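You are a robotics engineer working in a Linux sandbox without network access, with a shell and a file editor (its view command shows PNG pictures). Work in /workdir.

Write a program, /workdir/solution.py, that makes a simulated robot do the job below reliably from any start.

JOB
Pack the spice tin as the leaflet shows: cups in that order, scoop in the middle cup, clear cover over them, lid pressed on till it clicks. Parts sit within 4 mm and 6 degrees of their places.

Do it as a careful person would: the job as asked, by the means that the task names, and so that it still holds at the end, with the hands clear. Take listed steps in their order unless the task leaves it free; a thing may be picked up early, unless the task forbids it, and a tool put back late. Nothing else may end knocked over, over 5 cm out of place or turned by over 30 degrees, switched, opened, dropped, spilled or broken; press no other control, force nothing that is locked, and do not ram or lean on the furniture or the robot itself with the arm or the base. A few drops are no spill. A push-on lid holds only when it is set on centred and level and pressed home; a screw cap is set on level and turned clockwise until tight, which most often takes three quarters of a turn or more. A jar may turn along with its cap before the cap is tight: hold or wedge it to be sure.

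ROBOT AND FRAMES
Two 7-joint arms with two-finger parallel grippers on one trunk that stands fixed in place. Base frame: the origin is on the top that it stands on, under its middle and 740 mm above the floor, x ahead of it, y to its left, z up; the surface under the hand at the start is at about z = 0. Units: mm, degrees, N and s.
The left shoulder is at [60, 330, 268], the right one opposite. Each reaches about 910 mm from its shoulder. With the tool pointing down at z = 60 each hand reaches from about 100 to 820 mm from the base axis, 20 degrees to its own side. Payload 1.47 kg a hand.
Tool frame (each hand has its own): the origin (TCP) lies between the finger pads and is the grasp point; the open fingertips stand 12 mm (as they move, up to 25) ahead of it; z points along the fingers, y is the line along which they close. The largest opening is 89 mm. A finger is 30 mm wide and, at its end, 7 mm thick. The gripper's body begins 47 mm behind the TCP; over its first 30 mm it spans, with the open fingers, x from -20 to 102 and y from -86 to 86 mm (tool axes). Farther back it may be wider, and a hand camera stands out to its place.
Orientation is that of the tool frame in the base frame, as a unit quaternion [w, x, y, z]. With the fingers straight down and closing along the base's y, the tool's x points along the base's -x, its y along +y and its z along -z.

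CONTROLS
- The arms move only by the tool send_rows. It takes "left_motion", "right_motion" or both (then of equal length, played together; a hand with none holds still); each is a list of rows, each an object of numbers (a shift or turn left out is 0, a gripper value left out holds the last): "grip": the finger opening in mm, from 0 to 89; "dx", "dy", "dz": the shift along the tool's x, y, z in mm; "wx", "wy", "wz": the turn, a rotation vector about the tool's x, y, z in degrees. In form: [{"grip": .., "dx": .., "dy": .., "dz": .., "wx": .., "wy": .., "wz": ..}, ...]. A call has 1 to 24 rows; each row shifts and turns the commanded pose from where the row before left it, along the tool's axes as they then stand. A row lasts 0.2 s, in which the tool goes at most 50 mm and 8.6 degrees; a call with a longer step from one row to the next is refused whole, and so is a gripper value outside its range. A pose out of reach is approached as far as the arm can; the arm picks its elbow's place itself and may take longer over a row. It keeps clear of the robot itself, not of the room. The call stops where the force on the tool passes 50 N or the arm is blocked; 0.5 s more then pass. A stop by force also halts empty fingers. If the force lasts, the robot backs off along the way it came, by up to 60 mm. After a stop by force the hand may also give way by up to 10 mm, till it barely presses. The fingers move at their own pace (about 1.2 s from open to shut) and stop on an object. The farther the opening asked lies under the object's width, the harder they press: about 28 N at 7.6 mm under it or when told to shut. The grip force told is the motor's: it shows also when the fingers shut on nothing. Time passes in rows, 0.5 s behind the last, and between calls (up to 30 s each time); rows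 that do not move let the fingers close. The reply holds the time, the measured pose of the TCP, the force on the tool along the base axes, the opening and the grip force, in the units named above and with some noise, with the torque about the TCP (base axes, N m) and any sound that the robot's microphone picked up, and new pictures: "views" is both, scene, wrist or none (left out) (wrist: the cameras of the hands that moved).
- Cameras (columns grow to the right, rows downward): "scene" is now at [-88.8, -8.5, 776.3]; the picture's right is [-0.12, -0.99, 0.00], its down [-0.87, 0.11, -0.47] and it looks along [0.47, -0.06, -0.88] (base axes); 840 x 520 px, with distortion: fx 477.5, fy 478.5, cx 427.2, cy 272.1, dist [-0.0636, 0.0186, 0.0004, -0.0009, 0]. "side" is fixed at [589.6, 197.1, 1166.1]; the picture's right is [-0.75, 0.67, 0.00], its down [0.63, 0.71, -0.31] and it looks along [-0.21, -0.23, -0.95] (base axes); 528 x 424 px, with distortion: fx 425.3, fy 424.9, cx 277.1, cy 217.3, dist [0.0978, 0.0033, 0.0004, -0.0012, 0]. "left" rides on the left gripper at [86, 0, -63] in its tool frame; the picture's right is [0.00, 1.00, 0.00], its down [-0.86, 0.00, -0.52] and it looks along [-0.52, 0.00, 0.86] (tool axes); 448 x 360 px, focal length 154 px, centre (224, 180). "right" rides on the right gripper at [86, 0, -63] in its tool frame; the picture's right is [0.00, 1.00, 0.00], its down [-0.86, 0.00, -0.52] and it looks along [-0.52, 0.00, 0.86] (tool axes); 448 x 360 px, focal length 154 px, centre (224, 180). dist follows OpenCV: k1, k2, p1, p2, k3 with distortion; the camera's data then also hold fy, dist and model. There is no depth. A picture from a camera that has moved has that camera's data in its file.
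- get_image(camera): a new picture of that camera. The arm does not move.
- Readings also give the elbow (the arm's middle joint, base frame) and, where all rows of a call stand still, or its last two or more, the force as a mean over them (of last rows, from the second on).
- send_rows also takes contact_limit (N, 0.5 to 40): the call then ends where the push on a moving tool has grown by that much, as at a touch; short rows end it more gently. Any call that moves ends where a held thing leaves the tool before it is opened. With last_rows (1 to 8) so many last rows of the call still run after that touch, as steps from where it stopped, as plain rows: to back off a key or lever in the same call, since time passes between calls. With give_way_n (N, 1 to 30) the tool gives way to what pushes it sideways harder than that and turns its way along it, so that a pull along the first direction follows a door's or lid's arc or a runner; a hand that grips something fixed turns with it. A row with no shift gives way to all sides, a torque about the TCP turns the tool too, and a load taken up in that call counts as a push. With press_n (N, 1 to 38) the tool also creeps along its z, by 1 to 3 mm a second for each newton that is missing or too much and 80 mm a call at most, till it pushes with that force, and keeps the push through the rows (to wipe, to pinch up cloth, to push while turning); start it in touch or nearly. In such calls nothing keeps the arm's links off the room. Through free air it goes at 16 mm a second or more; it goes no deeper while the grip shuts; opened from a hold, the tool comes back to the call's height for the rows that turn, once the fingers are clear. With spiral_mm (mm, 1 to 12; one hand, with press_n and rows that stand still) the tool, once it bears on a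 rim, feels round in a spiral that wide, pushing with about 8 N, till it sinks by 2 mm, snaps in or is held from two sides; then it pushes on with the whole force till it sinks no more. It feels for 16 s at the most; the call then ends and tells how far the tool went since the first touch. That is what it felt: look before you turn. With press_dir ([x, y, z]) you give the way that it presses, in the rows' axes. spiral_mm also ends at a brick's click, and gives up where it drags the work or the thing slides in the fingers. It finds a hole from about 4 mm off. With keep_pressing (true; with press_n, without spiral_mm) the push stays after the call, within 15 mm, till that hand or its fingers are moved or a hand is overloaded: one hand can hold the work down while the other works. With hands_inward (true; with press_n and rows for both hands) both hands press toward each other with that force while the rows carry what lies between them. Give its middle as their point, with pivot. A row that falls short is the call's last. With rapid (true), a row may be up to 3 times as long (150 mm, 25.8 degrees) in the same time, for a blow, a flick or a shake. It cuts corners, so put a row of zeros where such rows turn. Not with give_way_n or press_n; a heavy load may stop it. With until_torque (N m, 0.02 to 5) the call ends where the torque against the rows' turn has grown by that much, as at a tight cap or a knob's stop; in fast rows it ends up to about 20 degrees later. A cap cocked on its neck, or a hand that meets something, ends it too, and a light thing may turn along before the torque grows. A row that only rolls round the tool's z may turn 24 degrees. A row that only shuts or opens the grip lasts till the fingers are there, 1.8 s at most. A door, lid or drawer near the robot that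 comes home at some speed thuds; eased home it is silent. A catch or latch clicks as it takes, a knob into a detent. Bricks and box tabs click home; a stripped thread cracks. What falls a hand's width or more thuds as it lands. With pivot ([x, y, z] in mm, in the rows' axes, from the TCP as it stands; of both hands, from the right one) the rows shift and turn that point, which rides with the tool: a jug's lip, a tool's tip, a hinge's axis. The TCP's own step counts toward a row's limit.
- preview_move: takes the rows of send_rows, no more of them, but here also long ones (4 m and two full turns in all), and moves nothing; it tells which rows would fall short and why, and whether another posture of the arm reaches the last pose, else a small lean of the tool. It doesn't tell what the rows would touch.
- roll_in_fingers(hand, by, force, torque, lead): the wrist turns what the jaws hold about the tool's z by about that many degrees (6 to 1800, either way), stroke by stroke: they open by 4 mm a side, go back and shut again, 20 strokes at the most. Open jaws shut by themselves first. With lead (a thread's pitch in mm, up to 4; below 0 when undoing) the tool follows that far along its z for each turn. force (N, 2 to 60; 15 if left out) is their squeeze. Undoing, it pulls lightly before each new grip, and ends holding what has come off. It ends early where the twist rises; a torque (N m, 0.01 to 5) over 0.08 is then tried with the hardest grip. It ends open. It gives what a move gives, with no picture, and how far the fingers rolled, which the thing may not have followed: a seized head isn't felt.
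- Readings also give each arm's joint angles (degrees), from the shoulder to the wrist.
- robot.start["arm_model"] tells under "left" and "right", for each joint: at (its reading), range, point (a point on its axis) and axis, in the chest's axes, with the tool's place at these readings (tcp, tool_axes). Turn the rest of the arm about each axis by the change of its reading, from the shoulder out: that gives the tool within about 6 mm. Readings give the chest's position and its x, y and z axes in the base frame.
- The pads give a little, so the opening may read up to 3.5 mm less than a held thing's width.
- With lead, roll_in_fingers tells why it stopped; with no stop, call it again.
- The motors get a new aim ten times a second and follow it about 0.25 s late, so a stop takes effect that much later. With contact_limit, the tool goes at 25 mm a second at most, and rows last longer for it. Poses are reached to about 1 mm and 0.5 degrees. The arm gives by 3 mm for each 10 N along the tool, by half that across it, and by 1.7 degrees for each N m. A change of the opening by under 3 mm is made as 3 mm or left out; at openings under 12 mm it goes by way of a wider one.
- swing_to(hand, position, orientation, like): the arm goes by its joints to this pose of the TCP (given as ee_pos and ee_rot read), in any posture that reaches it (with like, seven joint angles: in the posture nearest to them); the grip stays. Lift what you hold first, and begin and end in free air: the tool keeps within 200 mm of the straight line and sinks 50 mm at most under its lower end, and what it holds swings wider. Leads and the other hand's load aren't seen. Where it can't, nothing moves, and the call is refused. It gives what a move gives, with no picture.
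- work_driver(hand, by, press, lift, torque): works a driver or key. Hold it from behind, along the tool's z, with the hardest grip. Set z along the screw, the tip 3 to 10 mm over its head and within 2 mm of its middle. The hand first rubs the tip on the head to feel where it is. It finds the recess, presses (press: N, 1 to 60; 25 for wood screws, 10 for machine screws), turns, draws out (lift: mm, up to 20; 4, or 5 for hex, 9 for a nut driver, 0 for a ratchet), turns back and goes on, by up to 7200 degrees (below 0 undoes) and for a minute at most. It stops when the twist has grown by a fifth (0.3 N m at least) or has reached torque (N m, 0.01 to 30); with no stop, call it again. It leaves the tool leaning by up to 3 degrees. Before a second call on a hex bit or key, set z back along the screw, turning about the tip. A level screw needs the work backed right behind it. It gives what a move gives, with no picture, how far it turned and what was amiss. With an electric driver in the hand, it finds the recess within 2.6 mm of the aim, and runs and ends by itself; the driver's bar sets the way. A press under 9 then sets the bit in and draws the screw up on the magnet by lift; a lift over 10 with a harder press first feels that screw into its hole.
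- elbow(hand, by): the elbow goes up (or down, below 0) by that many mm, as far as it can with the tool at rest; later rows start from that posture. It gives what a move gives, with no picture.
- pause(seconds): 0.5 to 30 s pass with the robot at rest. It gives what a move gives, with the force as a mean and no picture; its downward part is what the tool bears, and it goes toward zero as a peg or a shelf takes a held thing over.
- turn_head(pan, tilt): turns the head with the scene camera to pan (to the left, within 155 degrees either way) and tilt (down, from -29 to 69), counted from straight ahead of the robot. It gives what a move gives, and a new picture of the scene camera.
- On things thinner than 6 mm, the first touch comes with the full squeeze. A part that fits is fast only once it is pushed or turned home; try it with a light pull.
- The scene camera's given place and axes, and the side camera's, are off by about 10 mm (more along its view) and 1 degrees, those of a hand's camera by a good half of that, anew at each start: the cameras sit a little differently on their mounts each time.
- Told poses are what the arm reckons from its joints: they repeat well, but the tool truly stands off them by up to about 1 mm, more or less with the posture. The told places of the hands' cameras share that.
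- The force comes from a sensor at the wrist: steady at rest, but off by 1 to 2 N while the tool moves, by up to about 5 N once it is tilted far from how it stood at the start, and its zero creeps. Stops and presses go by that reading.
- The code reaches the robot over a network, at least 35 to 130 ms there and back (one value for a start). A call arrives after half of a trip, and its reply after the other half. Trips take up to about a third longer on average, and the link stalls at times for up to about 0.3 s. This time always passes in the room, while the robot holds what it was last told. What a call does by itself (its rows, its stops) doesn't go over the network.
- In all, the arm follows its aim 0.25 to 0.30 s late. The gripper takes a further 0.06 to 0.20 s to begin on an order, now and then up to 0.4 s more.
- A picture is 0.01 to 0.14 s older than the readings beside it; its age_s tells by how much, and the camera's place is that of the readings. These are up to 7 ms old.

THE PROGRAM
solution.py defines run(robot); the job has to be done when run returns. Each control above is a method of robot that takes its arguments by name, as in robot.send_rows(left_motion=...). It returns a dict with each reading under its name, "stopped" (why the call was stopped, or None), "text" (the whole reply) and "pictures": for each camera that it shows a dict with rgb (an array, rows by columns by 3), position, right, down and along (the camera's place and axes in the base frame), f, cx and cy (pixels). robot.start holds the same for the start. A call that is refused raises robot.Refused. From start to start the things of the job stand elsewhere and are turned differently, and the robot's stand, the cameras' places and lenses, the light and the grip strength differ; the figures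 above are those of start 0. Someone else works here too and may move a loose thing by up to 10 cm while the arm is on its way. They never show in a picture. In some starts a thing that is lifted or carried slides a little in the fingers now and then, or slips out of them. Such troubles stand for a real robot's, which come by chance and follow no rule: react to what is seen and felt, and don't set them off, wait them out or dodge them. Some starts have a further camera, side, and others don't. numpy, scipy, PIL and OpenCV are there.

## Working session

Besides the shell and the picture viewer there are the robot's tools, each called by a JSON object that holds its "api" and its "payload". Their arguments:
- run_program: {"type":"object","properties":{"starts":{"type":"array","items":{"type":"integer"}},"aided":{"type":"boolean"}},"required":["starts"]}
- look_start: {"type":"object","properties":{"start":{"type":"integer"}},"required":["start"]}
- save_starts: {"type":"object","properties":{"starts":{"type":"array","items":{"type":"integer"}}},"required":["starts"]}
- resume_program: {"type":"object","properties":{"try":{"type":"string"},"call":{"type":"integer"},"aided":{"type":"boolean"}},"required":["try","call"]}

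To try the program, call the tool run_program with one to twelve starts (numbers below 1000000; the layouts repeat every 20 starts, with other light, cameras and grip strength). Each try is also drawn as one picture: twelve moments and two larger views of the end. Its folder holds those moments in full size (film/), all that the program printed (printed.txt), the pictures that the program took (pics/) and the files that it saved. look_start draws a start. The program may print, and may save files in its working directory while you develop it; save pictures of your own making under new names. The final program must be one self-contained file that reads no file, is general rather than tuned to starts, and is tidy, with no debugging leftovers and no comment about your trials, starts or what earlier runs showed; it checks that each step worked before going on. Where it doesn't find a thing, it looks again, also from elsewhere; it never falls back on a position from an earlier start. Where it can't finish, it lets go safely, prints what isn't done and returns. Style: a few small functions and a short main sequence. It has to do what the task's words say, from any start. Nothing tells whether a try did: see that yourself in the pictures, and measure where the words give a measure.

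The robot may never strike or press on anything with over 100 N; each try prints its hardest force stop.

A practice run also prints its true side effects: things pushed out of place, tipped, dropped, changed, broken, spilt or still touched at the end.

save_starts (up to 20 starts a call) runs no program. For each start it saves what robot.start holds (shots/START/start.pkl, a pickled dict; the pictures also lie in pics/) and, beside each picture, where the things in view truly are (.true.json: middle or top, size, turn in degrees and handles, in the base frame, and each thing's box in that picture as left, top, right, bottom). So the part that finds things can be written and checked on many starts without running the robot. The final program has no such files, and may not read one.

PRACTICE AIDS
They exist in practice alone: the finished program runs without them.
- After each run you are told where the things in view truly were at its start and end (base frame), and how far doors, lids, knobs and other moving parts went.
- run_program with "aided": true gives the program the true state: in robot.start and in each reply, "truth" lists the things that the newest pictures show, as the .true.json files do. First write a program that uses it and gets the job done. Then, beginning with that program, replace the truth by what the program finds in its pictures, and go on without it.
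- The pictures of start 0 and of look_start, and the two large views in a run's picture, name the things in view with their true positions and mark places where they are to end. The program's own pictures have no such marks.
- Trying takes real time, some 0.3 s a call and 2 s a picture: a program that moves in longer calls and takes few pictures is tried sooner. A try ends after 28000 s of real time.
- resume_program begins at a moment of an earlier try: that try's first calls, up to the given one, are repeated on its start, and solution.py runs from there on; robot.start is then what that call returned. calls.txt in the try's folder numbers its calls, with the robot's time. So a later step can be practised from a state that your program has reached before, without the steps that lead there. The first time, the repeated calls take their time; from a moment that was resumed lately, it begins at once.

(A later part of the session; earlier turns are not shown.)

```bash
cd /workdir/runs/022_start50; grep -v "  follow.*]  miss" notes.txt | sed 's/array//g; s/  */ /g' | cut -c1-190 | tail -110
```

```text
 489.4 #400 press {'press_n': 1, 'give_way_n': 1} [319.8, -60.8, 93.4] [0.1, 1.0, -1.3] 27.6 None []
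 491.7 #402 grip 41.6 41.6
 495.9 #407 sight lid True [321.5 -60.8 39.5 0. ] err [0.5 0.2 0.5 0. ] tilt 1 off place [-4.1 -2.1 0. 0. ]
 497.3 #410 sight lid True [321.8 -60.5 39.5 0. ] err [0.8 0.5 0.5 0. ] tilt 1 off place [-3.9 -1.8 0. 0. ]
 497.3 #411 PLAN lid right 27.5 [321.8 -60.5 96.3 -60. 0. ] [325.6 -58.7 128.8 -60. 0. ] packs
 499.2 #414 sight lid True [321.2 -60.7 39.5 0. ] err [0.2 0.3 0.5 0. ] tilt 1 off place [-4.4 -2.1 0. 0. ]
 500.5 #416 sight lid True [320.9 -61.3 39.5 0. ] err [-0.1 -0.3 0.5 0. ] tilt 1 off place [-4.7 -2.6 0. 0. ]
 504.0 #418 grip 15.5 27.6
 506.7 #422 held lid (([-1. , 0. , 0.9, 0. ]), ([-1.2, 0.2, 0. , 0. ])) 1
 507.8 #424 held lid (([-1.2, -0.8, 1.1, 0. ]), ([-0.8, -0.1, 0. , 0. ])) 1
 512.3 #426 follow right [322.9 -60.4 90.6 -60. 0. ] FAILED miss [-0.9 -0. 13.4] 27.6
 512.3 #426 lower lid 34.5 47.91 [-0.3, 0.2, -1.5] [-0.03, -0.04, 0.0]
 518.5 #427 STOPPED stopped in row 4 (right hand): it sank and bears again, or is held from two sides; the commanded pose is now the measured one [251.8, 620.1, 380.4] [320.5, -62.1, 95.7]
 518.5 #427 press {'press_n': 5, 'spiral_mm': 4} [320.5, -62.1, 95.7] [0.3, 1.5, -0.4] 27.6 stopped in row 4 (right hand): it sank and bears again, or is held from two sides; the commanded p
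 520.7 #428 press {'press_n': 1, 'give_way_n': 1} [320.5, -62.0, 95.9] [0.2, 1.1, -1.8] 27.6 None []
 524.7 #430 press {'press_n': 24, 'give_way_n': 2} [321.1, -60.9, 94.4] [-1.3, -0.4, 21.8] 27.6 None []
 527.7 #431 press {'press_n': 34, 'give_way_n': 2} [321.0, -61.0, 92.3] [-1.4, -0.5, 35.0] 27.6 None []
 529.9 #432 TRUTH moved round spice tin [321.0, -62.0, 24.0] [318.0, -64.0, 24.0] -82.0 -82.0
 529.9 #432 press {'press_n': 1, 'give_way_n': 1} [317.5, -64.8, 92.8] [0.7, 0.8, 0.3] 27.6 None []
 532.1 #434 grip 41.6 41.6
 536.3 #439 sight lid True [318.3 -65.1 39.5 0. ] err [ 0.3 -0.1 0.5 0. ] tilt 1 off place [-3.9 -4.1 0. 0. ]
 537.7 #442 sight lid True [318.1 -64.4 39.5 0. ] err [0.1 0.6 0.5 0. ] tilt 1 off place [-4.2 -3.4 0. 0. ]
 537.7 #443 PLAN lid right 27.5 [318.1 -64.4 96.3 -60. 0. ] [322.3 -61. 128.8 -60. 0. ] packs
 539.7 #446 sight lid True [318.7 -64.9 39.5 0. ] err [0.7 0.1 0.5 0. ] tilt 1 off place [-3.6 -3.9 0. 0. ]
 541.0 #448 sight lid True [318.4 -65.6 39.5 0. ] err [ 0.4 -0.6 0.5 0. ] tilt 1 off place [-3.9 -4.6 0. 0. ]
 544.5 #450 grip 15.5 27.6
 547.2 #454 held lid (([-0.3, -0.7, 0.3, 0. ]), ([-1. , 0.1, 0. , 0. ])) 1
 548.4 #456 held lid (([-0.4, -0.3, 1.1, 0. ]), ([-1.2, 0.9, 0. , 0. ])) 1
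 553.3 #458 follow right [320.4 -65.5 90.6 -60. 0. ] FAILED miss [-0.8 0.1 6.9] 27.6
 553.3 #458 lower lid 34.5 41.4 [-1.0, 0.6, -2.1] [-0.08, 0.0, 0.02]
 556.3 #459 press {'press_n': 24, 'give_way_n': 2} [319.0, -64.7, 94.2] [-1.4, -0.7, 22.9] 27.6 None []
 559.3 #460 press {'press_n': 34, 'give_way_n': 2} [319.0, -64.9, 92.1] [-1.7, 0.2, 30.9] 27.6 None []
 561.5 #461 TRUTH moved round spice tin [319.0, -64.0, 24.0] [315.0, -68.0, 24.0] -82.0 -83.0
 561.5 #461 press {'press_n': 1, 'give_way_n': 1} [315.0, -68.9, 92.4] [0.8, 0.7, 0.1] 27.6 None []
 563.7 #463 HEARD snap
 563.7 #463 grip 41.6 41.6
 567.4 #468 sight lid True [315.7 -67.9 39.5 0. ] err [ 0.7 -0.9 -0.5 0. ] tilt 0 off place [-3.9 -3.3 0. 0. ]
 568.8 #471 sight lid True [315.7 -68.3 39.5 0. ] err [ 0.7 -1.3 -0.5 0. ] tilt 0 off place [-3.8 -3.7 0. 0. ]
 568.8 #472 PLAN lid right 27.5 [315.7 -68.3 96.3 -60. 0. ] [319.6 -64.6 128.8 -60. 0. ] packs
 570.3 #475 sight lid True [315.8 -68.1 39.5 0. ] err [ 0.8 -1.1 -0.5 0. ] tilt 0 off place [-3.8 -3.6 0. 0. ]
 571.6 #477 sight lid True [315.6 -67.9 39.5 0. ] err [ 0.6 -0.9 -0.5 0. ] tilt 0 off place [-4. -3.3 0. 0. ]
 575.1 #479 grip 15.5 27.6
 577.8 #483 PRINT Trying again, as the cover does not show through the lid.
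 585.0 #488 follow right [315.6 -67.9 51.5 -60. 0. ] FAILED miss [-0.2 -0.1 44.7] 27.6
 585.0 #488 lower lid -5 39.7 [-0.4, 0.0, -10.1] [-0.02, -0.04, 0.0]
 586.2 #489 grip 41.6 41.6
 590.5 #494 tin tin (([ 4.8, -0.8, 0. , 0. ]), ([ 0.3, -5.2, 0. , 0. ])) 0
 591.4 #495 grip 98.4 88.4
 593.7 #499 FALLEN lid True [316.4 -68.8 41.2 0.5] [316. -68. 40. 0.] 0
 593.7 #499 sight lid True [316.4 -68.8 41.2 0.5] err [ 0.4 -0.8 1.2 0. ] tilt 0 off place [-3.5 0.9 1.7 0.5]
 593.7 #500 PLAN lid right 27.5 [316.4 -68.8 98. -59.5 0. ] [319.8 -69.8 128.8 -60. 0. ] packs
 598.3 #503 sight lid True [316.7 -69.3 41.2 0.5] err [ 0.7 -1.3 1.2 0. ] tilt 0 off place [-3.1 0.4 1.7 0.5]
 599.6 #505 sight lid True [316.4 -68.9 41.2 0.5] err [ 0.4 -0.9 1.2 0. ] tilt 0 off place [-3.4 0.9 1.7 0.5]
 603.1 #507 grip 15.5 27.6
 605.8 #511 PRINT Trying again, as the cover does not show through the lid.
 612.9 #516 follow right [316.4 -68.9 51.6 -59.5 0. ] FAILED miss [-0.4 -0.1 46.4] 27.6
 612.9 #516 lower lid -5 41.42 [-0.3, -0.3, -9.6] [-0.01, -0.08, -0.01]
 614.1 #517 grip 41.6 42.0
 617.8 #522 tin tin (([5.3, 1. , 0. , 0. ]), ([0.5, 2.7, 0. , 0. ])) 0
 618.7 #523 grip 97.6 87.6
 621.0 #527 FALLEN lid True [316.4 -68.6 40.8 0.4] [316. -68. 40. 0.] 0
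 621.0 #527 sight lid True [316.4 -68.6 40.8 0.4] err [ 0.4 -0.6 0.8 0. ] tilt 0 off place [-4. -1.6 1.3 0.4]
 621.0 #528 PLAN lid right 27.5 [316.4 -68.6 97.6 -59.6 0. ] [320.3 -67. 128.8 -60. 0. ] packs
 625.3 #531 sight lid True [316.1 -69. 40.8 0.4] err [ 0.1 -1. 0.8 0. ] tilt 0 off place [-4.3 -2. 1.3 0.4]
 626.6 #533 sight lid True [316.1 -67.9 40.8 0.4] err [0.1 0.1 0.8 0. ] tilt 0 off place [-4.3 -0.9 1.3 0.4]
 630.1 #535 grip 15.5 27.6
 632.8 #539 PRINT Trying again, as the cover does not show through the lid.
 639.7 #544 follow right [316.1 -67.9 51.7 -59.6 0. ] FAILED miss [ 0.1 0.3 46.7] 27.6
 639.7 #544 lower lid -5 41.7 [-0.3, 0.5, -10.4] [-0.08, -0.05, 0.0]
 640.9 #545 grip 41.6 42.0
 644.6 #550 tin tin (([-1. , -4.3, 0. , 0. ]), ([-5.3, -5.2, 0. , 0. ])) 0
 645.5 #551 grip 98.0 88.0
 647.8 #555 FALLEN lid True [317.1 -68. 41.4 0.8] [317. -67. 40. 0.] 0
 647.8 #555 sight lid True [317.1 -68. 41.4 0.8] err [ 0.1 -1. 1.4 0. ] tilt 0 off place [2.1 4.2 1.9 0.8]
 647.8 #556 PLAN lid right 27.5 [317.1 -68. 98.1 -59.2 0. ] [315. -72.3 128.8 -60. 0. ] packs
 652.1 #559 sight lid True [317.4 -68.6 41.4 0.8] err [ 0.4 -1.6 1.4 0. ] tilt 0 off place [2.4 3.6 1.9 0.8]
 653.4 #561 sight lid True [317.4 -68.4 41.4 0.8] err [ 0.4 -1.4 1.4 0. ] tilt 0 off place [2.4 3.9 1.9 0.8]
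 657.1 #563 grip 15.5 27.6
 659.8 #567 PRINT Trying again, as the cover does not show through the lid.
 667.2 #572 follow right [317.4 -68.4 51.4 -59.2 0. ] FAILED miss [ 0.5 -0.6 46.2] 27.6
 667.2 #572 lower lid -5 41.16 [-0.1, 0.2, -9.7] [-0.1, -0.02, 0.02]
 668.4 #573 grip 41.6 42.0
 672.1 #578 tin tin (([ 4.3, -2.2, 0. , 0. ]), ([6.3, 2.1, 0. , 0. ])) 0
 673.0 #579 grip 98.4 88.4
 675.3 #583 FALLEN lid True [318. -68.5 41.2 1.1] [317. -68. 40. 0.] 0
 675.3 #583 sight lid True [318. -68.5 41.2 1.1] err [ 1. -0.5 1.2 0. ] tilt 0 off place [-3.4 1.7 1.7 1.1]
 675.3 #584 PLAN lid right 27.5 [318. -68.5 98. -58.9 0. ] [321.3 -70.2 128.8 -60. 0. ] packs
 679.8 #587 sight lid True [317.7 -68.7 41.2 1.1] err [ 0.7 -0.7 1.2 0. ] tilt 0 off place [-3.6 1.5 1.7 1.1]
 681.1 #589 sight lid True [317.4 -68.4 41.2 1.1] err [ 0.4 -0.4 1.2 0. ] tilt 0 off place [-3.9 1.8 1.7 1.1]
 684.6 #591 grip 15.5 27.6
 687.5 #595 PRINT Trying again, as the cover does not show through the lid.
 694.7 #600 follow right [317.4 -68.4 50.9 -58.9 0. ] FAILED miss [-0.2 0.1 47. ] 27.6
 694.7 #600 lower lid -5 42.02 [0.2, 0.2, -10.1] [-0.05, 0.01, 0.0]
 695.9 #601 grip 41.6 41.6
 700.2 #606 tin tin (([ 4.4, -0.1, 0. , 0. ]), ([0.1, 2.1, 0. , 0. ])) 0
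 701.1 #607 grip 97.6 87.6
 703.4 #611 FALLEN lid True [317.1 -68.7 40.5 1.3] [317. -68. 40. 0.] 0
 703.4 #611 sight lid True [317.1 -68.7 40.5 1.3] err [ 0.1 -0.7 0.5 0. ] tilt 0 off place [-4.4 -0.6 1. 1.3]
 703.4 #612 PLAN lid right 27.5 [317.1 -68.7 97.3 -58.7 0. ] [321.4 -68.1 128.8 -60. 0. ] packs
 708.0 #615 sight lid True [317.6 -68.7 40.5 1.3] err [ 0.6 -0.7 0.5 0. ] tilt 0 off place [-3.8 -0.6 1. 1.3]
 709.3 #617 sight lid True [316.7 -68.3 40.5 1.3] err [-0.3 -0.3 0.5 0. ] tilt 0 off place [-4.7 -0.3 1. 1.3]
 712.8 #619 grip 15.5 27.6
 716.3 #623 PRINT Trying again, as the cover does not show through the lid.
 723.4 #628 follow right [316.7 -68.3 52.2 -58.7 0. ] FAILED miss [-0.2 0.5 45.2] 27.6
 723.4 #628 lower lid -5 40.21 [-0.2, 0.3, -9.4] [-0.07, -0.06, 0.01]
 725.4 #629 grip 41.6 41.6
 729.1 #634 tin tin (([ 4.2, -0.5, 0. , 0. ]), ([-1.3, -0.4, 0. , 0. ])) 0
 730.0 #635 grip 98.0 88.0
 731.0 #636 PRINT Giving up, as the lid does not get to its place. Not packed: lid.
 736.1 #640 PRINT GOOD len 2.9, fen 0.8, cum 2.5, ura 2.5, mus 1.2, chi 1.1, tur 2.2, sco 2.3 -1deg, cov 1.0, lid 1.0 turn 0
```

```bash
cd /workdir/runs/022_start50; grep -v "  follow.*]  miss" notes.txt | sed 's/array//g; s/  */ /g' | cut -c1-190 | grep -n "" | sed -n '/PLAN cover/,$p' | head -75
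```

```text
126: 404.9 #323 PLAN cover left 17.2 [341.6 384.2 31.5 60. 0. ] [323.2 -58.4 89.5 60. 0. ] packs
127: 407.2 #326 sight cover True [342.4 383.5 0. 0. ] err [ 0.4 -0.5 0. 0. ] tilt 0
128: 408.5 #328 sight cover True [342.5 383.7 0. 0. ] err [ 0.5 -0.3 0. 0. ] tilt 0
129: 412.6 #330 grip 5.2 17.2
130: 414.2 #331 STOPPED stopped in row 5 (left hand): the held thing left the tool; the commanded pose is now the measured one [342.4, 383.9, 90.4] [250.3, -619.8, 380.4]
131: 415.2 #332 follow left [342.5 383.7 89.5 60. 0. ] FAILED miss [-0. 0.2 0.9] 5.2
132: 415.2 #332 PRINT Trying again, as the cover has left the fingers.
133: 417.4 #334 grip 15.2 15.2
134: 420.1 #338 sight cover True [344.5 382.6 0. 0.2] err [-0.5 -0.4 0. 0. ] tilt 0
135: 420.1 #339 PLAN cover left 17.2 [344.5 382.6 31.5 60.2 0. ] [323.2 -58.4 89.5 60. 0. ] packs
136: 421.6 #342 sight cover True [344.8 382.8 0. 0.2] err [-0.2 -0.2 0. 0. ] tilt 0
137: 422.9 #344 sight cover True [345.2 383. 0. 0.2] err [0.2 0. 0. 0. ] tilt 0
138: 427.1 #346 grip 5.2 17.2
139: 432.8 #350 tin tin (([ 0.5, -0.7, 0. , 0. ]), ([ 1.3, -0.3, 0. , 0. ])) 0
140: 433.9 #352 tin tin (([-0. , -0.7, 0. , 0. ]), ([-0.5, -0.1, 0. , 0. ])) 0
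141: 437.6 #354 follow left [326.8 -60. 70.6 60. 0. ] FAILED miss [-0. -0. 4.7] 17.2
142: 437.6 #354 lower cover 39 43.7 [-0.1, 0.1, -0.1] [0.0, -0.05, -0.01]
143: 438.8 #355 grip 27.2 26.8
144: 443.3 #360 tin tin (([ 0.4, -0.2, 0. , 0. ]), ([0.4, 0.6, 0. , 0. ])) 0
145: 443.3 #360 sight cover True [326.2 -61.7 44. 0. ] err [-0.8 -1.7 -1. 0. ] tilt 1 off place [ 1.8 -3.6 0. 0. ]
146: 444.7 #363 tin tin (([ 0.4, -0.5, 0. , 0. ]), ([ 0. , -0.4, 0. , 0. ])) 0
147: 444.7 #363 sight cover True [326.4 -62. 44. 0. ] err [-0.6 -2. -1. 0. ] tilt 1 off place [ 2. -3.4 0. 0. ]
148: 444.7 #364 PLAN cover left 17.2 [326.4 -62. 75.5 60. 0. ] [324.4 -58.5 89.5 60. 0. ] packs
149: 446.1 #367 tin tin (([ 0.1, -0.9, 0. , 0. ]), ([-0.2, -0.3, 0. , 0. ])) 0
150: 446.1 #367 sight cover True [325.9 -62.1 44. 0. ] err [-1.1 -2.1 -1. 0. ] tilt 1 off place [ 1.8 -3.3 0. 0. ]
151: 447.5 #369 tin tin (([ 1.2, -1.4, 0. , 0. ]), ([ 1.1, -0.6, 0. , 0. ])) 0
152: 447.5 #369 FALLEN cover False [325.9 -62.1 44. 0. ] [327. -60. 45. 0.] 1
153: 447.5 #369 sight cover False [325.9 -62.1 44. 0. ] err [-1.1 -2.1 -1. 0. ] tilt 1 off place [ 0.7 -2.7 0. 0. ]
154: 447.5 #369 PRINT Trying again, as the cover is no longer there.
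155: 450.2 #371 grip 43.6 43.6
156: 453.5 #375 tin tin (([ 0.4, -1.1, 0. , 0. ]), ([-0.8, 0.3, 0. , 0. ])) 0
157: 453.5 #375 sight cover True [325.3 -61.7 44. 0. ] err [-1.7 -1.7 -1. 0. ] tilt 1 off place [ 0.9 -2.6 0. 0. ]
158: 462.0 #381 sight lid True [ 407.2 -525.7 0. 0. ] err [ 0.2 -0.7 0. 0. ] tilt 0
159: 462.0 #382 PLAN lid right 27.5 [ 407.2 -525.7 56.8 -75. 0. ] [324.4 -59.1 128.8 -75. 0. ] packs
160: 463.9 #385 sight lid True [ 407.1 -525.3 0. 0. ] err [ 0.1 -0.3 0. 0. ] tilt 0
161: 465.2 #387 sight lid True [ 406.9 -525.4 0. 0. ] err [-0.1 -0.4 0. 0. ] tilt 0
162: 468.8 #389 grip 15.5 27.6
163: 474.9 #393 held lid (([-1. , -1.7, 0.6, 0. ]), ([-0.8, -1.3, 0. , 0. ])) 0
164: 476.0 #395 held lid (([-0.8, -0.9, 1.8, 0. ]), ([-0.7, -1. , 0. , 0. ])) 1
165: 481.2 #397 follow right [324.1 -59.2 90.3 -75. 0. ] FAILED miss [-0.6 0.6 6.7] 27.6
166: 481.2 #397 lower lid 34.5 41.2 [-0.3, 0.1, -1.4] [-0.04, -0.06, 0.0]
167: 484.2 #398 press {'press_n': 24, 'give_way_n': 2} [323.4, -58.1, 94.8] [-0.3, -1.7, 22.4] 27.6 None []
168: 487.2 #399 press {'press_n': 34, 'give_way_n': 2} [323.2, -57.9, 92.2] [-0.1, 0.5, 31.0] 27.6 None []
169: 489.4 #400 TRUTH moved round spice tin [324.0, -58.0, 24.0] [321.0, -61.0, 24.0] -82.0 -82.0
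170: 489.4 #400 press {'press_n': 1, 'give_way_n': 1} [319.8, -60.8, 93.4] [0.1, 1.0, -1.3] 27.6 None []
171: 491.7 #402 grip 41.6 41.6
172: 495.9 #407 sight lid True [321.5 -60.8 39.5 0. ] err [0.5 0.2 0.5 0. ] tilt 1 off place [-4.1 -2.1 0. 0. ]
173: 497.3 #410 sight lid True [321.8 -60.5 39.5 0. ] err [0.8 0.5 0.5 0. ] tilt 1 off place [-3.9 -1.8 0. 0. ]
174: 497.3 #411 PLAN lid right 27.5 [321.8 -60.5 96.3 -60. 0. ] [325.6 -58.7 128.8 -60. 0. ] packs
175: 499.2 #414 sight lid True [321.2 -60.7 39.5 0. ] err [0.2 0.3 0.5 0. ] tilt 1 off place [-4.4 -2.1 0. 0. ]
176: 500.5 #416 sight lid True [320.9 -61.3 39.5 0. ] err [-0.1 -0.3 0.5 0. ] tilt 1 off place [-4.7 -2.6 0. 0. ]
177: 504.0 #418 grip 15.5 27.6
178: 506.7 #422 held lid (([-1. , 0. , 0.9, 0. ]), ([-1.2, 0.2, 0. , 0. ])) 1
179: 507.8 #424 held lid (([-1.2, -0.8, 1.1, 0. ]), ([-0.8, -0.1, 0. , 0. ])) 1
180: 512.3 #426 follow right [322.9 -60.4 90.6 -60. 0. ] FAILED miss [-0.9 -0. 13.4] 27.6
181: 512.3 #426 lower lid 34.5 47.91 [-0.3, 0.2, -1.5] [-0.03, -0.04, 0.0]
182: 518.5 #427 STOPPED stopped in row 4 (right hand): it sank and bears again, or is held from two sides; the commanded pose is now the measured one [251.8, 620.1, 380.4] [320.5, -62.1, 95.7]
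183: 518.5 #427 press {'press_n': 5, 'spiral_mm': 4} [320.5, -62.1, 95.7] [0.3, 1.5, -0.4] 27.6 stopped in row 4 (right hand): it sank and bears again, or is held from two sides; the commanded p
184: 520.7 #428 press {'press_n': 1, 'give_way_n': 1} [320.5, -62.0, 95.9] [0.2, 1.1, -1.8] 27.6 None []
185: 524.7 #430 press {'press_n': 24, 'give_way_n': 2} [321.1, -60.9, 94.4] [-1.3, -0.4, 21.8] 27.6 None []
186: 527.7 #431 press {'press_n': 34, 'give_way_n': 2} [321.0, -61.0, 92.3] [-1.4, -0.5, 35.0] 27.6 None []
187: 529.9 #432 TRUTH moved round spice tin [321.0, -62.0, 24.0] [318.0, -64.0, 24.0] -82.0 -82.0
188: 529.9 #432 press {'press_n': 1, 'give_way_n': 1} [317.5, -64.8, 92.8] [0.7, 0.8, 0.3] 27.6 None []
189: 532.1 #434 grip 41.6 41.6
190: 536.3 #439 sight lid True [318.3 -65.1 39.5 0. ] err [ 0.3 -0.1 0.5 0. ] tilt 1 off place [-3.9 -4.1 0. 0. ]
191: 537.7 #442 sight lid True [318.1 -64.4 39.5 0. ] err [0.1 0.6 0.5 0. ] tilt 1 off place [-4.2 -3.4 0. 0. ]
192: 537.7 #443 PLAN lid right 27.5 [318.1 -64.4 96.3 -60. 0. ] [322.3 -61. 128.8 -60. 0. ] packs
193: 539.7 #446 sight lid True [318.7 -64.9 39.5 0. ] err [0.7 0.1 0.5 0. ] tilt 1 off place [-3.6 -3.9 0. 0. ]
194: 541.0 #448 sight lid True [318.4 -65.6 39.5 0. ] err [ 0.4 -0.6 0.5 0. ] tilt 1 off place [-3.9 -4.6 0. 0. ]
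195: 544.5 #450 grip 15.5 27.6
196: 547.2 #454 held lid (([-0.3, -0.7, 0.3, 0. ]), ([-1. , 0.1, 0. , 0. ])) 1
197: 548.4 #456 held lid (([-0.4, -0.3, 1.1, 0. ]), ([-1.2, 0.9, 0. , 0. ])) 1
198: 553.3 #458 follow right [320.4 -65.5 90.6 -60. 0. ] FAILED miss [-0.8 0.1 6.9] 27.6
199: 553.3 #458 lower lid 34.5 41.4 [-1.0, 0.6, -2.1] [-0.08, 0.0, 0.02]
200: 556.3 #459 press {'press_n': 24, 'give_way_n': 2} [319.0, -64.7, 94.2] [-1.4, -0.7, 22.9] 27.6 None []
```

```bash
cd /workdir/runs/; for r in 022_start*; do echo "== $r"; grep -E "press|HEARD|lower lid|lower cover|TRUTH moved round|held lid" $r/notes.txt | sed 's/array//g; s/  */ /g' | cut -c1-140 | head -22; done
```

```text
== 022_start40
 447.4 #363 lower cover 39 48.0 [-0.7, -0.2, 0.0] [0.05, -0.04, 0.02]
 458.8 #364 press {'press_n': 5, 'spiral_mm': 4} [364.8, -72.2, 74.6] [-0.1, -0.6, -0.1] 17.2 stopped in row 4 (left hand): it sank and bear
 461.0 #365 press {'press_n': 1, 'give_way_n': 1} [365.3, -72.7, 74.6] [0.1, -0.8, 0.3] 17.2 None []
 503.1 #408 held lid (([1.1, 0.1, 0.6, 0. ]), ([ 0.7, -0.2, 0. , 0. ])) 0
 504.2 #410 held lid (([0.5, 0.5, 0.2, 0. ]), ([ 0.5, -0.2, 0. , 0. ])) 0
 508.7 #412 lower lid 34.5 48.8 [-0.1, -0.1, -1.9] [0.01, 0.0, 0.0]
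 516.2 #413 press {'press_n': 5, 'spiral_mm': 4} [365.2, -73.4, 96.1] [-0.3, 0.1, -1.4] 28.1 stopped in row 4 (right hand): it sank and bear
 518.4 #414 press {'press_n': 1, 'give_way_n': 1} [365.3, -73.2, 96.3] [0.0, 0.2, -1.9] 28.1 None []
 522.4 #416 HEARD snap
 522.4 #416 press {'press_n': 24, 'give_way_n': 2} [364.9, -72.8, 90.8] [-2.0, -0.8, 21.8] 27.6 None []
 524.6 #417 press {'press_n': 1, 'give_way_n': 1} [363.6, -73.6, 91.1] [0.2, 0.9, 0.1] 27.6 None []
== 022_start41
 388.8 #303 lower cover 39 47.7 [0.0, -0.3, -1.1] [0.04, 0.0, 0.0]
 400.4 #304 press {'press_n': 5, 'spiral_mm': 4} [371.5, 83.4, 74.9] [0.6, -0.3, -0.2] 17.3 stopped in row 4 (left hand): it sank and bears 
 402.6 #305 press {'press_n': 1, 'give_way_n': 1} [371.6, 83.3, 74.9] [0.3, 0.1, -0.1] 17.3 None []
 431.2 #330 held lid (([2.1, 0. , 0.6, 0. ]), ([ 1.9, -0.6, 0. , 0. ])) 0
 432.3 #332 held lid (([2.3, 0.2, 0. , 0. ]), ([ 1.7, -0.9, 0. , 0. ])) 0
 437.0 #334 lower lid 34.5 47.7 [0.5, 0.0, -2.2] [0.0, 0.08, 0.01]
 451.3 #335 press {'press_n': 5, 'spiral_mm': 4} [372.0, 84.2, 96.4] [1.7, -0.4, -1.5] 27.6 stopped in row 4 (right hand): it sank and bears
 453.5 #336 press {'press_n': 1, 'give_way_n': 1} [372.1, 84.1, 96.5] [0.8, -0.1, -2.3] 27.6 None []
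 457.6 #338 HEARD snap
 457.6 #338 press {'press_n': 24, 'give_way_n': 2} [372.9, 84.0, 92.2] [-0.2, -0.1, 20.6] 27.6 None []
 459.9 #339 press {'press_n': 1, 'give_way_n': 1} [371.7, 82.4, 92.2] [0.8, 0.2, 0.2] 27.6 None []
== 022_start42
 369.7 #307 lower cover 39 47.21 [0.6, 0.2, -1.1] [-0.05, 0.08, 0.0]
 377.6 #308 press {'press_n': 5, 'spiral_mm': 4} [338.0, 198.8, 75.8] [0.4, 0.1, 0.6] 17.6 stopped in row 4 (left hand): it sank and bears a
 379.8 #309 press {'press_n': 1, 'give_way_n': 1} [338.7, 198.3, 75.9] [0.5, 0.1, 2.4] 17.6 None []
 408.8 #334 held lid (([-0.5, -2.1, 0.8, 0. ]), ([ 0.2, -2.2, 0. , 0. ])) 0
 410.0 #336 held lid (([-0.8, -2.2, 0.1, 0. ]), ([-0.1, -2. , 0. , 0. ])) 0
 414.8 #338 lower lid 34.5 44.71 [0.2, -0.4, -1.9] [0.05, 0.04, 0.01]
 425.6 #339 press {'press_n': 5, 'spiral_mm': 4} [338.4, 198.3, 97.1] [0.2, -0.5, -1.1] 27.6 stopped in row 4 (right hand): it sank and bear
 427.8 #340 press {'press_n': 1, 'give_way_n': 1} [338.1, 198.5, 97.0] [0.1, -0.4, -0.7] 27.6 None []
 431.8 #342 HEARD snap
 431.8 #342 press {'press_n': 24, 'give_way_n': 2} [337.8, 198.6, 93.8] [0.1, -2.3, 20.5] 27.6 None []
 434.1 #343 press {'press_n': 1, 'give_way_n': 1} [337.4, 197.3, 93.5] [0.7, 1.6, -1.8] 27.6 None []
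== 022_start44
 409.5 #322 lower cover 39 47.9 [-0.1, -0.4, -0.5] [0.07, -0.02, -0.01]
 419.2 #323 press {'press_n': 5, 'spiral_mm': 4} [214.4, 39.4, 74.8] [-0.1, 0.0, 0.6] 17.1 stopped in row 4 (left hand): it sank and bears a
 421.4 #324 press {'press_n': 1, 'give_way_n': 1} [214.4, 39.2, 74.8] [-0.1, -0.2, -0.1] 17.1 None []
 452.7 #349 held lid (([ 0.6, -0. , 0.6, 0. ]), ([-0.6, 0.2, 0. , 0. ])) 0
 453.9 #351 held lid (([ 0.8, -0.5, 0. , 0. ]), ([0.1, 0. , 0. , 0. ])) 0
 458.5 #353 lower lid 34.5 45.4 [-0.6, -0.4, -2.0] [-0.07, -0.03, 0.01]
 467.6 #354 press {'press_n': 5, 'spiral_mm': 4} [216.2, 38.1, 96.6] [0.8, 0.1, -2.1] 28.1 stopped in row 4 (right hand): it sank and bears 
 469.9 #355 press {'press_n': 1, 'give_way_n': 1} [216.5, 38.4, 96.5] [-0.2, 0.0, -0.5] 28.1 None []
 473.9 #357 HEARD snap
 473.9 #357 press {'press_n': 24, 'give_way_n': 2} [216.7, 38.3, 91.2] [-0.4, 0.0, 19.8] 27.5 None []
 476.1 #358 press {'press_n': 1, 'give_way_n': 1} [215.6, 36.7, 91.2] [-2.7, -0.1, 0.7] 27.5 None []
== 022_start46
 404.9 #334 lower cover 39 46.1 [0.0, 0.5, 0.2] [0.0, 0.04, -0.03]
 423.9 #357 lower cover 39 45.0 [0.5, -2.6, 0.0] [0.03, -0.02, 0.0]
 450.2 #381 held lid (([ 1.5, -1.4, 0.4, 0. ]), ([0.6, 0.3, 0. , 0. ])) 0
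 451.3 #383 held lid (([ 1.2, -0.6, -0.1, 0. ]), ([0.4, 1. , 0. , 0. ])) 0
 456.1 #385 lower lid 34.5 43.5 [0.3, 0.1, -2.1] [-0.04, 0.05, -0.02]
 459.1 #386 press {'press_n': 24, 'give_way_n': 2} [384.6, 32.4, 96.3] [0.2, 0.5, 21.4] 27.7 None []
 462.1 #387 press {'press_n': 34, 'give_way_n': 2} [384.5, 32.6, 91.4] [-1.5, -0.7, 33.0] 27.7 None []
 464.2 #388 press {'press_n': 1, 'give_way_n': 1} [382.2, 30.3, 92.1] [2.0, 2.5, 0.6] 27.7 None []
 479.9 #410 held lid (([ 2.3, -1. , 0. , 0. ]), ([1.9, 0.1, 0. , 0. ])) 1
 481.0 #412 held lid (([ 1.6, -1.1, -0.3, 0. ]), ([ 1.4, -0.5, 0. , 0. ])) 1
 485.4 #414 lower lid 34.5 47.6 [0.1, 0.4, -2.3] [-0.05, 0.02, -0.02]
 493.8 #415 press {'press_n': 5, 'spiral_mm': 4} [382.0, 31.4, 95.7] [0.8, 1.2, -1.7] 27.7 stopped in row 4 (right hand): it sank and bears 
 496.0 #416 press {'press_n': 1, 'give_way_n': 1} [382.0, 31.4, 95.6] [0.5, 1.0, -0.9] 27.7 None []
 500.0 #418 press {'press_n': 24, 'give_way_n': 2} [382.5, 31.5, 94.6] [-0.8, -0.5, 21.1] 27.7 None []
 502.9 #419 press {'press_n': 34, 'give_way_n': 2} [382.4, 31.8, 91.4] [-1.7, -1.7, 33.9] 27.7 None []
 505.1 #420 press {'press_n': 1, 'give_way_n': 1} [379.6, 29.0, 92.3] [1.6, 1.5, 0.1] 27.7 None []
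 521.2 #442 held lid (([ 1.9, -1.6, -0.8, 0. ]), ([1.4, 0.6, 0. , 0. ])) 1
 522.2 #444 held lid (([ 1.7, -1.2, 0. , 0. ]), ([0.9, 0.2, 0. , 0. ])) 1
 526.7 #446 lower lid 34.5 44.5 [0.2, 0.5, -2.3] [-0.07, 0.03, -0.01]
 544.1 #447 press {'press_n': 5, 'spiral_mm': 4} [381.8, 28.7, 95.6] [1.5, 0.7, 3.7] 27.7 None ['the right tool went since the first touch: 
 546.3 #448 press {'press_n': 1, 'give_way_n': 1} [382.1, 29.5, 96.0] [-0.3, -1.1, 0.2] 27.7 None []
 550.3 #450 HEARD snap
== 022_start48
== 022_start50
 437.6 #354 lower cover 39 43.7 [-0.1, 0.1, -0.1] [0.0, -0.05, -0.01]
 474.9 #393 held lid (([-1. , -1.7, 0.6, 0. ]), ([-0.8, -1.3, 0. , 0. ])) 0
 476.0 #395 held lid (([-0.8, -0.9, 1.8, 0. ]), ([-0.7, -1. , 0. , 0. ])) 1
 481.2 #397 lower lid 34.5 41.2 [-0.3, 0.1, -1.4] [-0.04, -0.06, 0.0]
 484.2 #398 press {'press_n': 24, 'give_way_n': 2} [323.4, -58.1, 94.8] [-0.3, -1.7, 22.4] 27.6 None []
 487.2 #399 press {'press_n': 34, 'give_way_n': 2} [323.2, -57.9, 92.2] [-0.1, 0.5, 31.0] 27.6 None []
 489.4 #400 TRUTH moved round spice tin [324.0, -58.0, 24.0] [321.0, -61.0, 24.0] -82.0 -82.0
 489.4 #400 press {'press_n': 1, 'give_way_n': 1} [319.8, -60.8, 93.4] [0.1, 1.0, -1.3] 27.6 None []
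 506.7 #422 held lid (([-1. , 0. , 0.9, 0. ]), ([-1.2, 0.2, 0. , 0. ])) 1
 507.8 #424 held lid (([-1.2, -0.8, 1.1, 0. ]), ([-0.8, -0.1, 0. , 0. ])) 1
 512.3 #426 lower lid 34.5 47.91 [-0.3, 0.2, -1.5] [-0.03, -0.04, 0.0]
 518.5 #427 press {'press_n': 5, 'spiral_mm': 4} [320.5, -62.1, 95.7] [0.3, 1.5, -0.4] 27.6 stopped in row 4 (right hand): it sank and bears
 520.7 #428 press {'press_n': 1, 'give_way_n': 1} [320.5, -62.0, 95.9] [0.2, 1.1, -1.8] 27.6 None []
 524.7 #430 press {'press_n': 24, 'give_way_n': 2} [321.1, -60.9, 94.4] [-1.3, -0.4, 21.8] 27.6 None []
 527.7 #431 press {'press_n': 34, 'give_way_n': 2} [321.0, -61.0, 92.3] [-1.4, -0.5, 35.0] 27.6 None []
 529.9 #432 TRUTH moved round spice tin [321.0, -62.0, 24.0] [318.0, -64.0, 24.0] -82.0 -82.0
 529.9 #432 press {'press_n': 1, 'give_way_n': 1} [317.5, -64.8, 92.8] [0.7, 0.8, 0.3] 27.6 None []
 547.2 #454 held lid (([-0.3, -0.7, 0.3, 0. ]), ([-1. , 0.1, 0. , 0. ])) 1
 548.4 #456 held lid (([-0.4, -0.3, 1.1, 0. ]), ([-1.2, 0.9, 0. , 0. ])) 1
 553.3 #458 lower lid 34.5 41.4 [-1.0, 0.6, -2.1] [-0.08, 0.0, 0.02]
 556.3 #459 press {'press_n': 24, 'give_way_n': 2} [319.0, -64.7, 94.2] [-1.4, -0.7, 22.9] 27.6 None []
 559.3 #460 press {'press_n': 34, 'give_way_n': 2} [319.0, -64.9, 92.1] [-1.7, 0.2, 30.9] 27.6 None []
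== 022_start51
 427.3 #323 lower cover 39 45.6 [0.3, 0.5, -0.5] [0.03, 0.04, 0.02]
 454.5 #347 held lid (([ 1. , -0.2, 1.5, 0. ]), ([ 1.4, -0.9, 0. , 0. ])) 1
 455.6 #349 held lid (([-0.1, 0.5, 0.1, 0. ]), ([ 0.4, -0.2, 0. , 0. ])) 0
 460.7 #351 lower lid 34.5 41.31 [-2.6, 1.1, -1.6] [0.12, 0.07, 0.0]
 463.8 #352 HEARD snap
 463.8 #352 press {'press_n': 24, 'give_way_n': 2} [288.7, 55.4, 95.0] [-0.2, -0.4, 19.9] 27.5 None []
 466.0 #353 TRUTH moved round spice tin [289.0, 56.0, 24.0] [288.0, 53.0, 24.0] -87.0 -87.0
 466.0 #353 press {'press_n': 1, 'give_way_n': 1} [287.4, 53.7, 94.9] [2.0, 1.2, -0.5] 27.5 None []
== 022_start52
 456.2 #352 lower cover 39 46.1 [0.5, -0.5, 0.3] [0.13, 0.1, 0.0]
 482.7 #376 held lid (([ 0.8, -1.5, 0.3, 0. ]), ([-0.3, 0.1, 0. , 0. ])) 0
 483.8 #378 held lid (([ 0.6, -1.1, 0.3, 0. ]), ([-0.1, 0.4, 0. , 0. ])) 0
 488.4 #380 lower lid 34.5 48.4 [-0.2, 0.8, -2.0] [-0.13, -0.02, -0.01]
 497.6 #381 press {'press_n': 5, 'spiral_mm': 4} [340.5, 7.0, 96.9] [-0.9, 1.5, -1.3] 27.6 stopped in row 4 (right hand): it sank and bears 
 499.8 #382 press {'press_n': 1, 'give_way_n': 1} [340.6, 7.3, 96.9] [-0.7, 1.1, -1.6] 27.6 None []
 503.8 #384 press {'press_n': 24, 'give_way_n': 2} [340.1, 7.5, 92.2] [-2.1, -0.3, 22.1] 27.6 None []
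 507.1 #385 press {'press_n': 34, 'give_way_n': 2} [340.2, 7.3, 91.8] [-0.8, 1.1, 33.8] 27.6 None []
 509.3 #386 TRUTH moved round spice tin [339.0, 8.0, 24.0] [337.0, 5.0, 24.0] -86.0 -85.0
 509.3 #386 press {'press_n': 1, 'give_way_n': 1} [336.5, 4.3, 92.5] [0.2, 2.1, -1.5] 27.6 None []
 526.4 #408 held lid (([-0. , -0.5, 0. , 0. ]), ([-0.4, 0.1, 0. , 0. ])) 0
 527.5 #410 held lid (([ 0.5, -0.5, 0.2, 0. ]), ([-0.2, -0.2, 0. , 0. ])) 0
 532.4 #412 lower lid 34.5 40.1 [-0.1, -1.4, -2.2] [-0.25, -0.05, 0.01]
 535.5 #413 HEARD snap
 535.5 #413 press {'press_n': 24, 'give_way_n': 2} [336.8, 4.9, 91.0] [-0.2, 0.3, 20.3] 27.6 None []
 537.7 #414 press {'press_n': 1, 'give_way_n': 1} [335.0, 2.4, 91.1] [0.3, 3.9, -1.1] 27.6 None []
== 022_start53
== 022_start54
 347.8 #289 lower cover 39 45.5 [0.0, -0.1, -1.0] [0.01, -0.01, 0.01]
 374.3 #313 held lid (([-0.1, -0.3, 0.7, 0. ]), ([-0.7, -0.3, 0. , 0. ])) 0
 378.6 #315 lower lid 34.5 48.1 [1.0, 0.4, -2.2] [-0.05, 0.15, 0.0]
 391.4 #316 press {'press_n': 5, 'spiral_mm': 4} [352.4, -221.9, 96.5] [0.0, 0.4, -2.1] 27.5 stopped in row 4 (right hand): it sank and bear
 393.6 #317 press {'press_n': 1, 'give_way_n': 1} [352.4, -221.8, 96.4] [-0.1, 0.4, -0.4] 27.5 None []
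 397.5 #319 HEARD snap
 397.5 #319 press {'press_n': 24, 'give_way_n': 2} [351.9, -221.7, 94.7] [-1.1, -0.4, 23.6] 27.5 None []
 399.8 #320 TRUTH moved round spice tin [352.0, -221.0, 24.0] [348.0, -223.0, 24.0] -89.0 -89.0
 399.8 #320 press {'press_n': 1, 'give_way_n': 1} [348.9, -223.0, 94.5] [0.8, 0.6, -0.3] 27.5 None []
== 022_start59
 633.4 #517 lower cover 39 47.6 [-1.1, 0.4, -0.5] [-0.07, -0.17, 0.01]
 641.7 #518 press {'press_n': 5, 'spiral_mm': 4} [334.9, 196.8, 75.3] [-1.4, 0.3, 0.4] 17.3 stopped in row 4 (left hand): it sank and bears 
 643.9 #519 press {'press_n': 1, 'give_way_n': 1} [335.2, 196.9, 75.3] [-1.4, 0.7, 2.7] 17.3 None []
 684.6 #553 lower lid -5 0.3 [-0.6, 0.0, -2.9] [-0.02, -0.08, -0.01]
 717.0 #581 held lid (([ 1.3, 0.2, -1.1, 0. ]), ([0.4, 0.1, 0. , 0. ])) 0
 722.1 #583 lower lid 34.5 42.0 [-2.1, -1.7, -1.4] [-0.15, -0.14, 0.0]
 725.1 #584 HEARD snap
 725.1 #584 press {'press_n': 24, 'give_way_n': 2} [335.6, 197.8, 91.4] [-2.8, 2.2, 23.2] 27.7 None []
 727.3 #585 TRUTH moved round spice tin [334.0, 197.0, 24.0] [331.0, 199.0, 24.0] -2.0 -2.0
 727.3 #585 press {'press_n': 1, 'give_way_n': 1} [332.8, 199.5, 91.6] [-0.8, 0.2, 0.8] 27.7 None []
```

```bash
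cd /workdir/runs/; ls; ls 022_start53; cat 022_start53/printed.txt | cut -c1-300 | tail -20; grep -v "  follow.*]  miss" 022_start53/notes.txt | sed 's/array//g; s/  */ /g' | cut -c1-190 | sed -n '1,60p'
```

```text
002_start1
003_start1
004_start1
005_start1
006_start1
007_start1
008_start1
008_start12
008_start18
008_start3
008_start7
008_start9
009_start1
010_start1
011_start1
012_start20
012_start21
012_start22
012_start23
012_start24
012_start25
012_start26
012_start27
012_start28
012_start29
013_start20
013_start23
013_start26
014_start26
015_start20
015_start26
015_start30
015_start31
015_start32
015_start33
015_start34
015_start35
015_start36
015_start37
015_start38
015_start39
016_start33
017_start34
018_start34
019_start34
020_start34
021_start20
022_start40
022_start41
022_start42
022_start44
022_start46
022_start48
022_start50
022_start51
022_start52
022_start53
022_start54
022_start59
calls.txt
film
film.png
log.pkl
notes.txt
pics
printed.txt
solution.py
#83  fennel has left the fingers.
#191  fennel is nowhere to be seen.
#736 Giving up, as the fennel does not get to its place. Not packed: fennel, cumin, urad, mustard, chilli, turmeric, scoop, cover, lid.
#739 BAD len 1.2, fen 44.7 z-5, cum 316.6 z-4, ura 273.3 z-4, mus 364.9 z-4, chi 294.3 z-4, tur 261.1 z-4, sco 317.8 z-30 +115deg, cov 442.1 z-44, lid 531.2 z-40 turn 0
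END t 796 cpu 35.8
 13.6 #8 SEARCH {'tin': 11}
 32.1 #24 MOUNT 5 [-5.3 -2. -0.7 -0.3 0.1 0.2] tin err [-0.2 0.3 0. 0. ] worst 0.86
 56.7 #43 MOUNT 5 [ 3. -3.6 -3.1 -0.3 -0.1 0.3] tin err [-0.4 0.6 0. 0. ] worst 0.51
 64.5 #47 SEARCH {'lentil': 12, 'fennel': 14, 'cumin': 17, 'urad': 11, 'mustard': 13, 'chilli': 13, 'turmeric': 12, 'scoop': 15, 'cover': 19, 'lid': 27}
 69.6 #50 sight lentil True [209.2 136.9 0. 0. ] err [0.2 0.9 0. 0. ] tilt 0
 69.6 #51 PLAN lentil left 55.5 [209.2 136.9 53.7 60. 0. ] [415.3 9.8 111.7 120. 0. ] packs
 71.2 #54 sight lentil True [209.5 136.9 0. 0. ] err [0.5 0.9 0. 0. ] tilt 0
 72.6 #56 sight lentil True [209.6 137. 0. 0. ] err [0.6 1. 0. 0. ] tilt 0
 76.5 #58 grip 43.5 55.5
 81.6 #62 tin tin (([-0.4, 0.4, 0. , 0. ]), ([ 0. , -0.1, 0. , 0. ])) 0
 81.6 #62 held lentil (([-1.3, 1. , 0.2, 0. ]), ([-0.9, 0.3, 0. , 0. ])) 0
 88.2 #64 follow left [416.6 8.4 52.4 120. 0. ] FAILED miss [-0.7 -0.5 5.1] 55.5
 88.2 #64 lower lentil -1 4.1 [0.3, -0.3, 0.3] [0.02, 0.04, 0.0]
 89.3 #65 grip 62.5 62.3
 94.8 #70 tin tin (([-0.2, 0.6, 0. , 0. ]), ([0.2, 0.2, 0. , 0. ])) 0
 94.8 #70 sight lentil True [415.8 8.6 4. 0. ] err [-0.2 0.6 0. 0. ] tilt 0 off place [ 0.2 -1.2 0. 0. ]
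 97.4 #73 sight fennel True [490.3 273.8 0. 0. ] err [0.3 0.8 0. 0. ] tilt 0
 97.4 #74 PLAN fennel left 55.5 [490.3 273.8 53.7 60. 0. ] [358.1 9.8 111.7 60. 0. ] packs
 99.3 #77 sight fennel True [490.4 273.7 0. 0. ] err [0.4 0.7 0. 0. ] tilt 0
 100.7 #79 sight fennel True [490.9 273.7 0. 0. ] err [0.9 0.7 0. 0. ] tilt 0
 104.2 #81 grip 43.5 55.5
 105.6 #82 TRUTH moved fennel seed cup [489.0, 273.0, 20.0] [492.0, 271.0, 20.0] 152.0 -180.0
 105.6 #82 STOPPED stopped in row 5 (left hand): the held thing left the tool; the commanded pose is now the measured one [491.5, 272.7, 111.5] [249.6, -619.4, 380.8]
 106.6 #83 follow left [490.9 273.7 111.7 60. 0. ] FAILED miss [ 0.6 -1.1 -0.4] 43.3
 106.6 #83 PRINT Trying again, as the fennel has left the fingers.
 108.9 #85 grip 53.3 53.2
 111.3 #89 sight fennel True [491.9 271.6 0. 0.1] err [-0.1 0.6 0. 0. ] tilt 0
 111.3 #90 PLAN fennel left 55.5 [491.9 271.6 53.7 60.1 0. ] [358.1 9.8 111.7 60. 0. ] packs
 112.8 #93 sight fennel True [492.2 271.8 0. 0.1] err [0.2 0.8 0. 0. ] tilt 0
 114.2 #95 sight fennel True [492.2 271.6 0. 0.1] err [0.2 0.6 0. 0. ] tilt 0
 117.8 #97 grip 43.5 55.5
 123.4 #100 STOPPED stopped in row 18 (left hand): the held thing left the tool; the commanded pose is now the measured one [358.6, 9.6, 111.3] [249.6, -619.3, 380.9]
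 124.5 #101 follow left [358.1 9.8 111.7 60. 0. ] FAILED miss [ 0.5 -0.2 -0.4] 43.3
 124.5 #101 PRINT Trying again, as the fennel has left the fingers.
 126.6 #103 grip 53.3 53.2
 128.9 #107 tin tin (([-0.2, 0.5, 0. , 0. ]), ([-0.1, -0.1, 0. , 0. ])) 0
 128.9 #107 FALLEN fennel False [358.8 10.1 0. 0.1] [329. 43. -1. 0.] 84
 128.9 #107 sight fennel False [358.8 10.1 0. 0.1] err [ 29.8 -32.9 1. 0. ] tilt 84 off place [ 0.8 0.4 -4. 0.1]
 156.3 #133 SEARCH {'fennel': 217}
 160.0 #136 sight fennel False [ 182 -116 0 0] err [-147. -159. 1. 0.] tilt 84
 186.4 #162 SEARCH {'fennel': 256}
 189.7 #165 sight fennel False [ 210 -184 0 0] err [-119. -227. 1. 0.] tilt 84
 216.1 #191 SEARCH {'fennel': 220}
 216.1 #191 PRINT Trying again, as the fennel is nowhere to be seen.
 218.0 #193 grip 98.9 88.9
 223.2 #197 tin tin (([-0.6, 0.9, 0. , 0. ]), ([-0.3, 0.4, 0. , 0. ])) 0
 223.2 #197 FALLEN fennel False [358.8 10.1 0. 0.1] [329. 43. -1. 0.] 84
 223.2 #197 sight fennel False [358.8 10.1 0. 0.1] err [ 29.8 -32.9 1. 0. ] tilt 84 off place [ 1.1 -0. -4. 0.1]
 250.6 #223 SEARCH {'fennel': 217}
 254.2 #226 sight fennel False [ 186 -120 0 0] err [-143. -163. 1. 0.] tilt 84
 280.7 #252 SEARCH {'fennel': 191}
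 288.0 #257 sight fennel False [142 4 0 0] err [-187. -39. 1. 0.] tilt 84
 315.3 #283 SEARCH {'fennel': 292}
 315.3 #283 PRINT Trying again, as the fennel is nowhere to be seen.
 317.2 #285 grip 98.9 88.9
 322.3 #289 tin tin (([-0.7, 1. , 0. , 0. ]), ([-0.1, 0.1, 0. , 0. ])) 0
 322.3 #289 FALLEN fennel False [358.8 10.1 0. 0.1] [329. 43. -1. 0.] 84
 322.3 #289 sight fennel False [358.8 10.1 0. 0.1] err [ 29.8 -32.9 1. 0. ] tilt 84 off place [ 1.2 -0.1 -4. 0.1]
 349.9 #315 SEARCH {'fennel': 217}
 353.6 #318 sight fennel False [ 186 -120 0 0] err [-143. -163. 1. 0.] tilt 84
```

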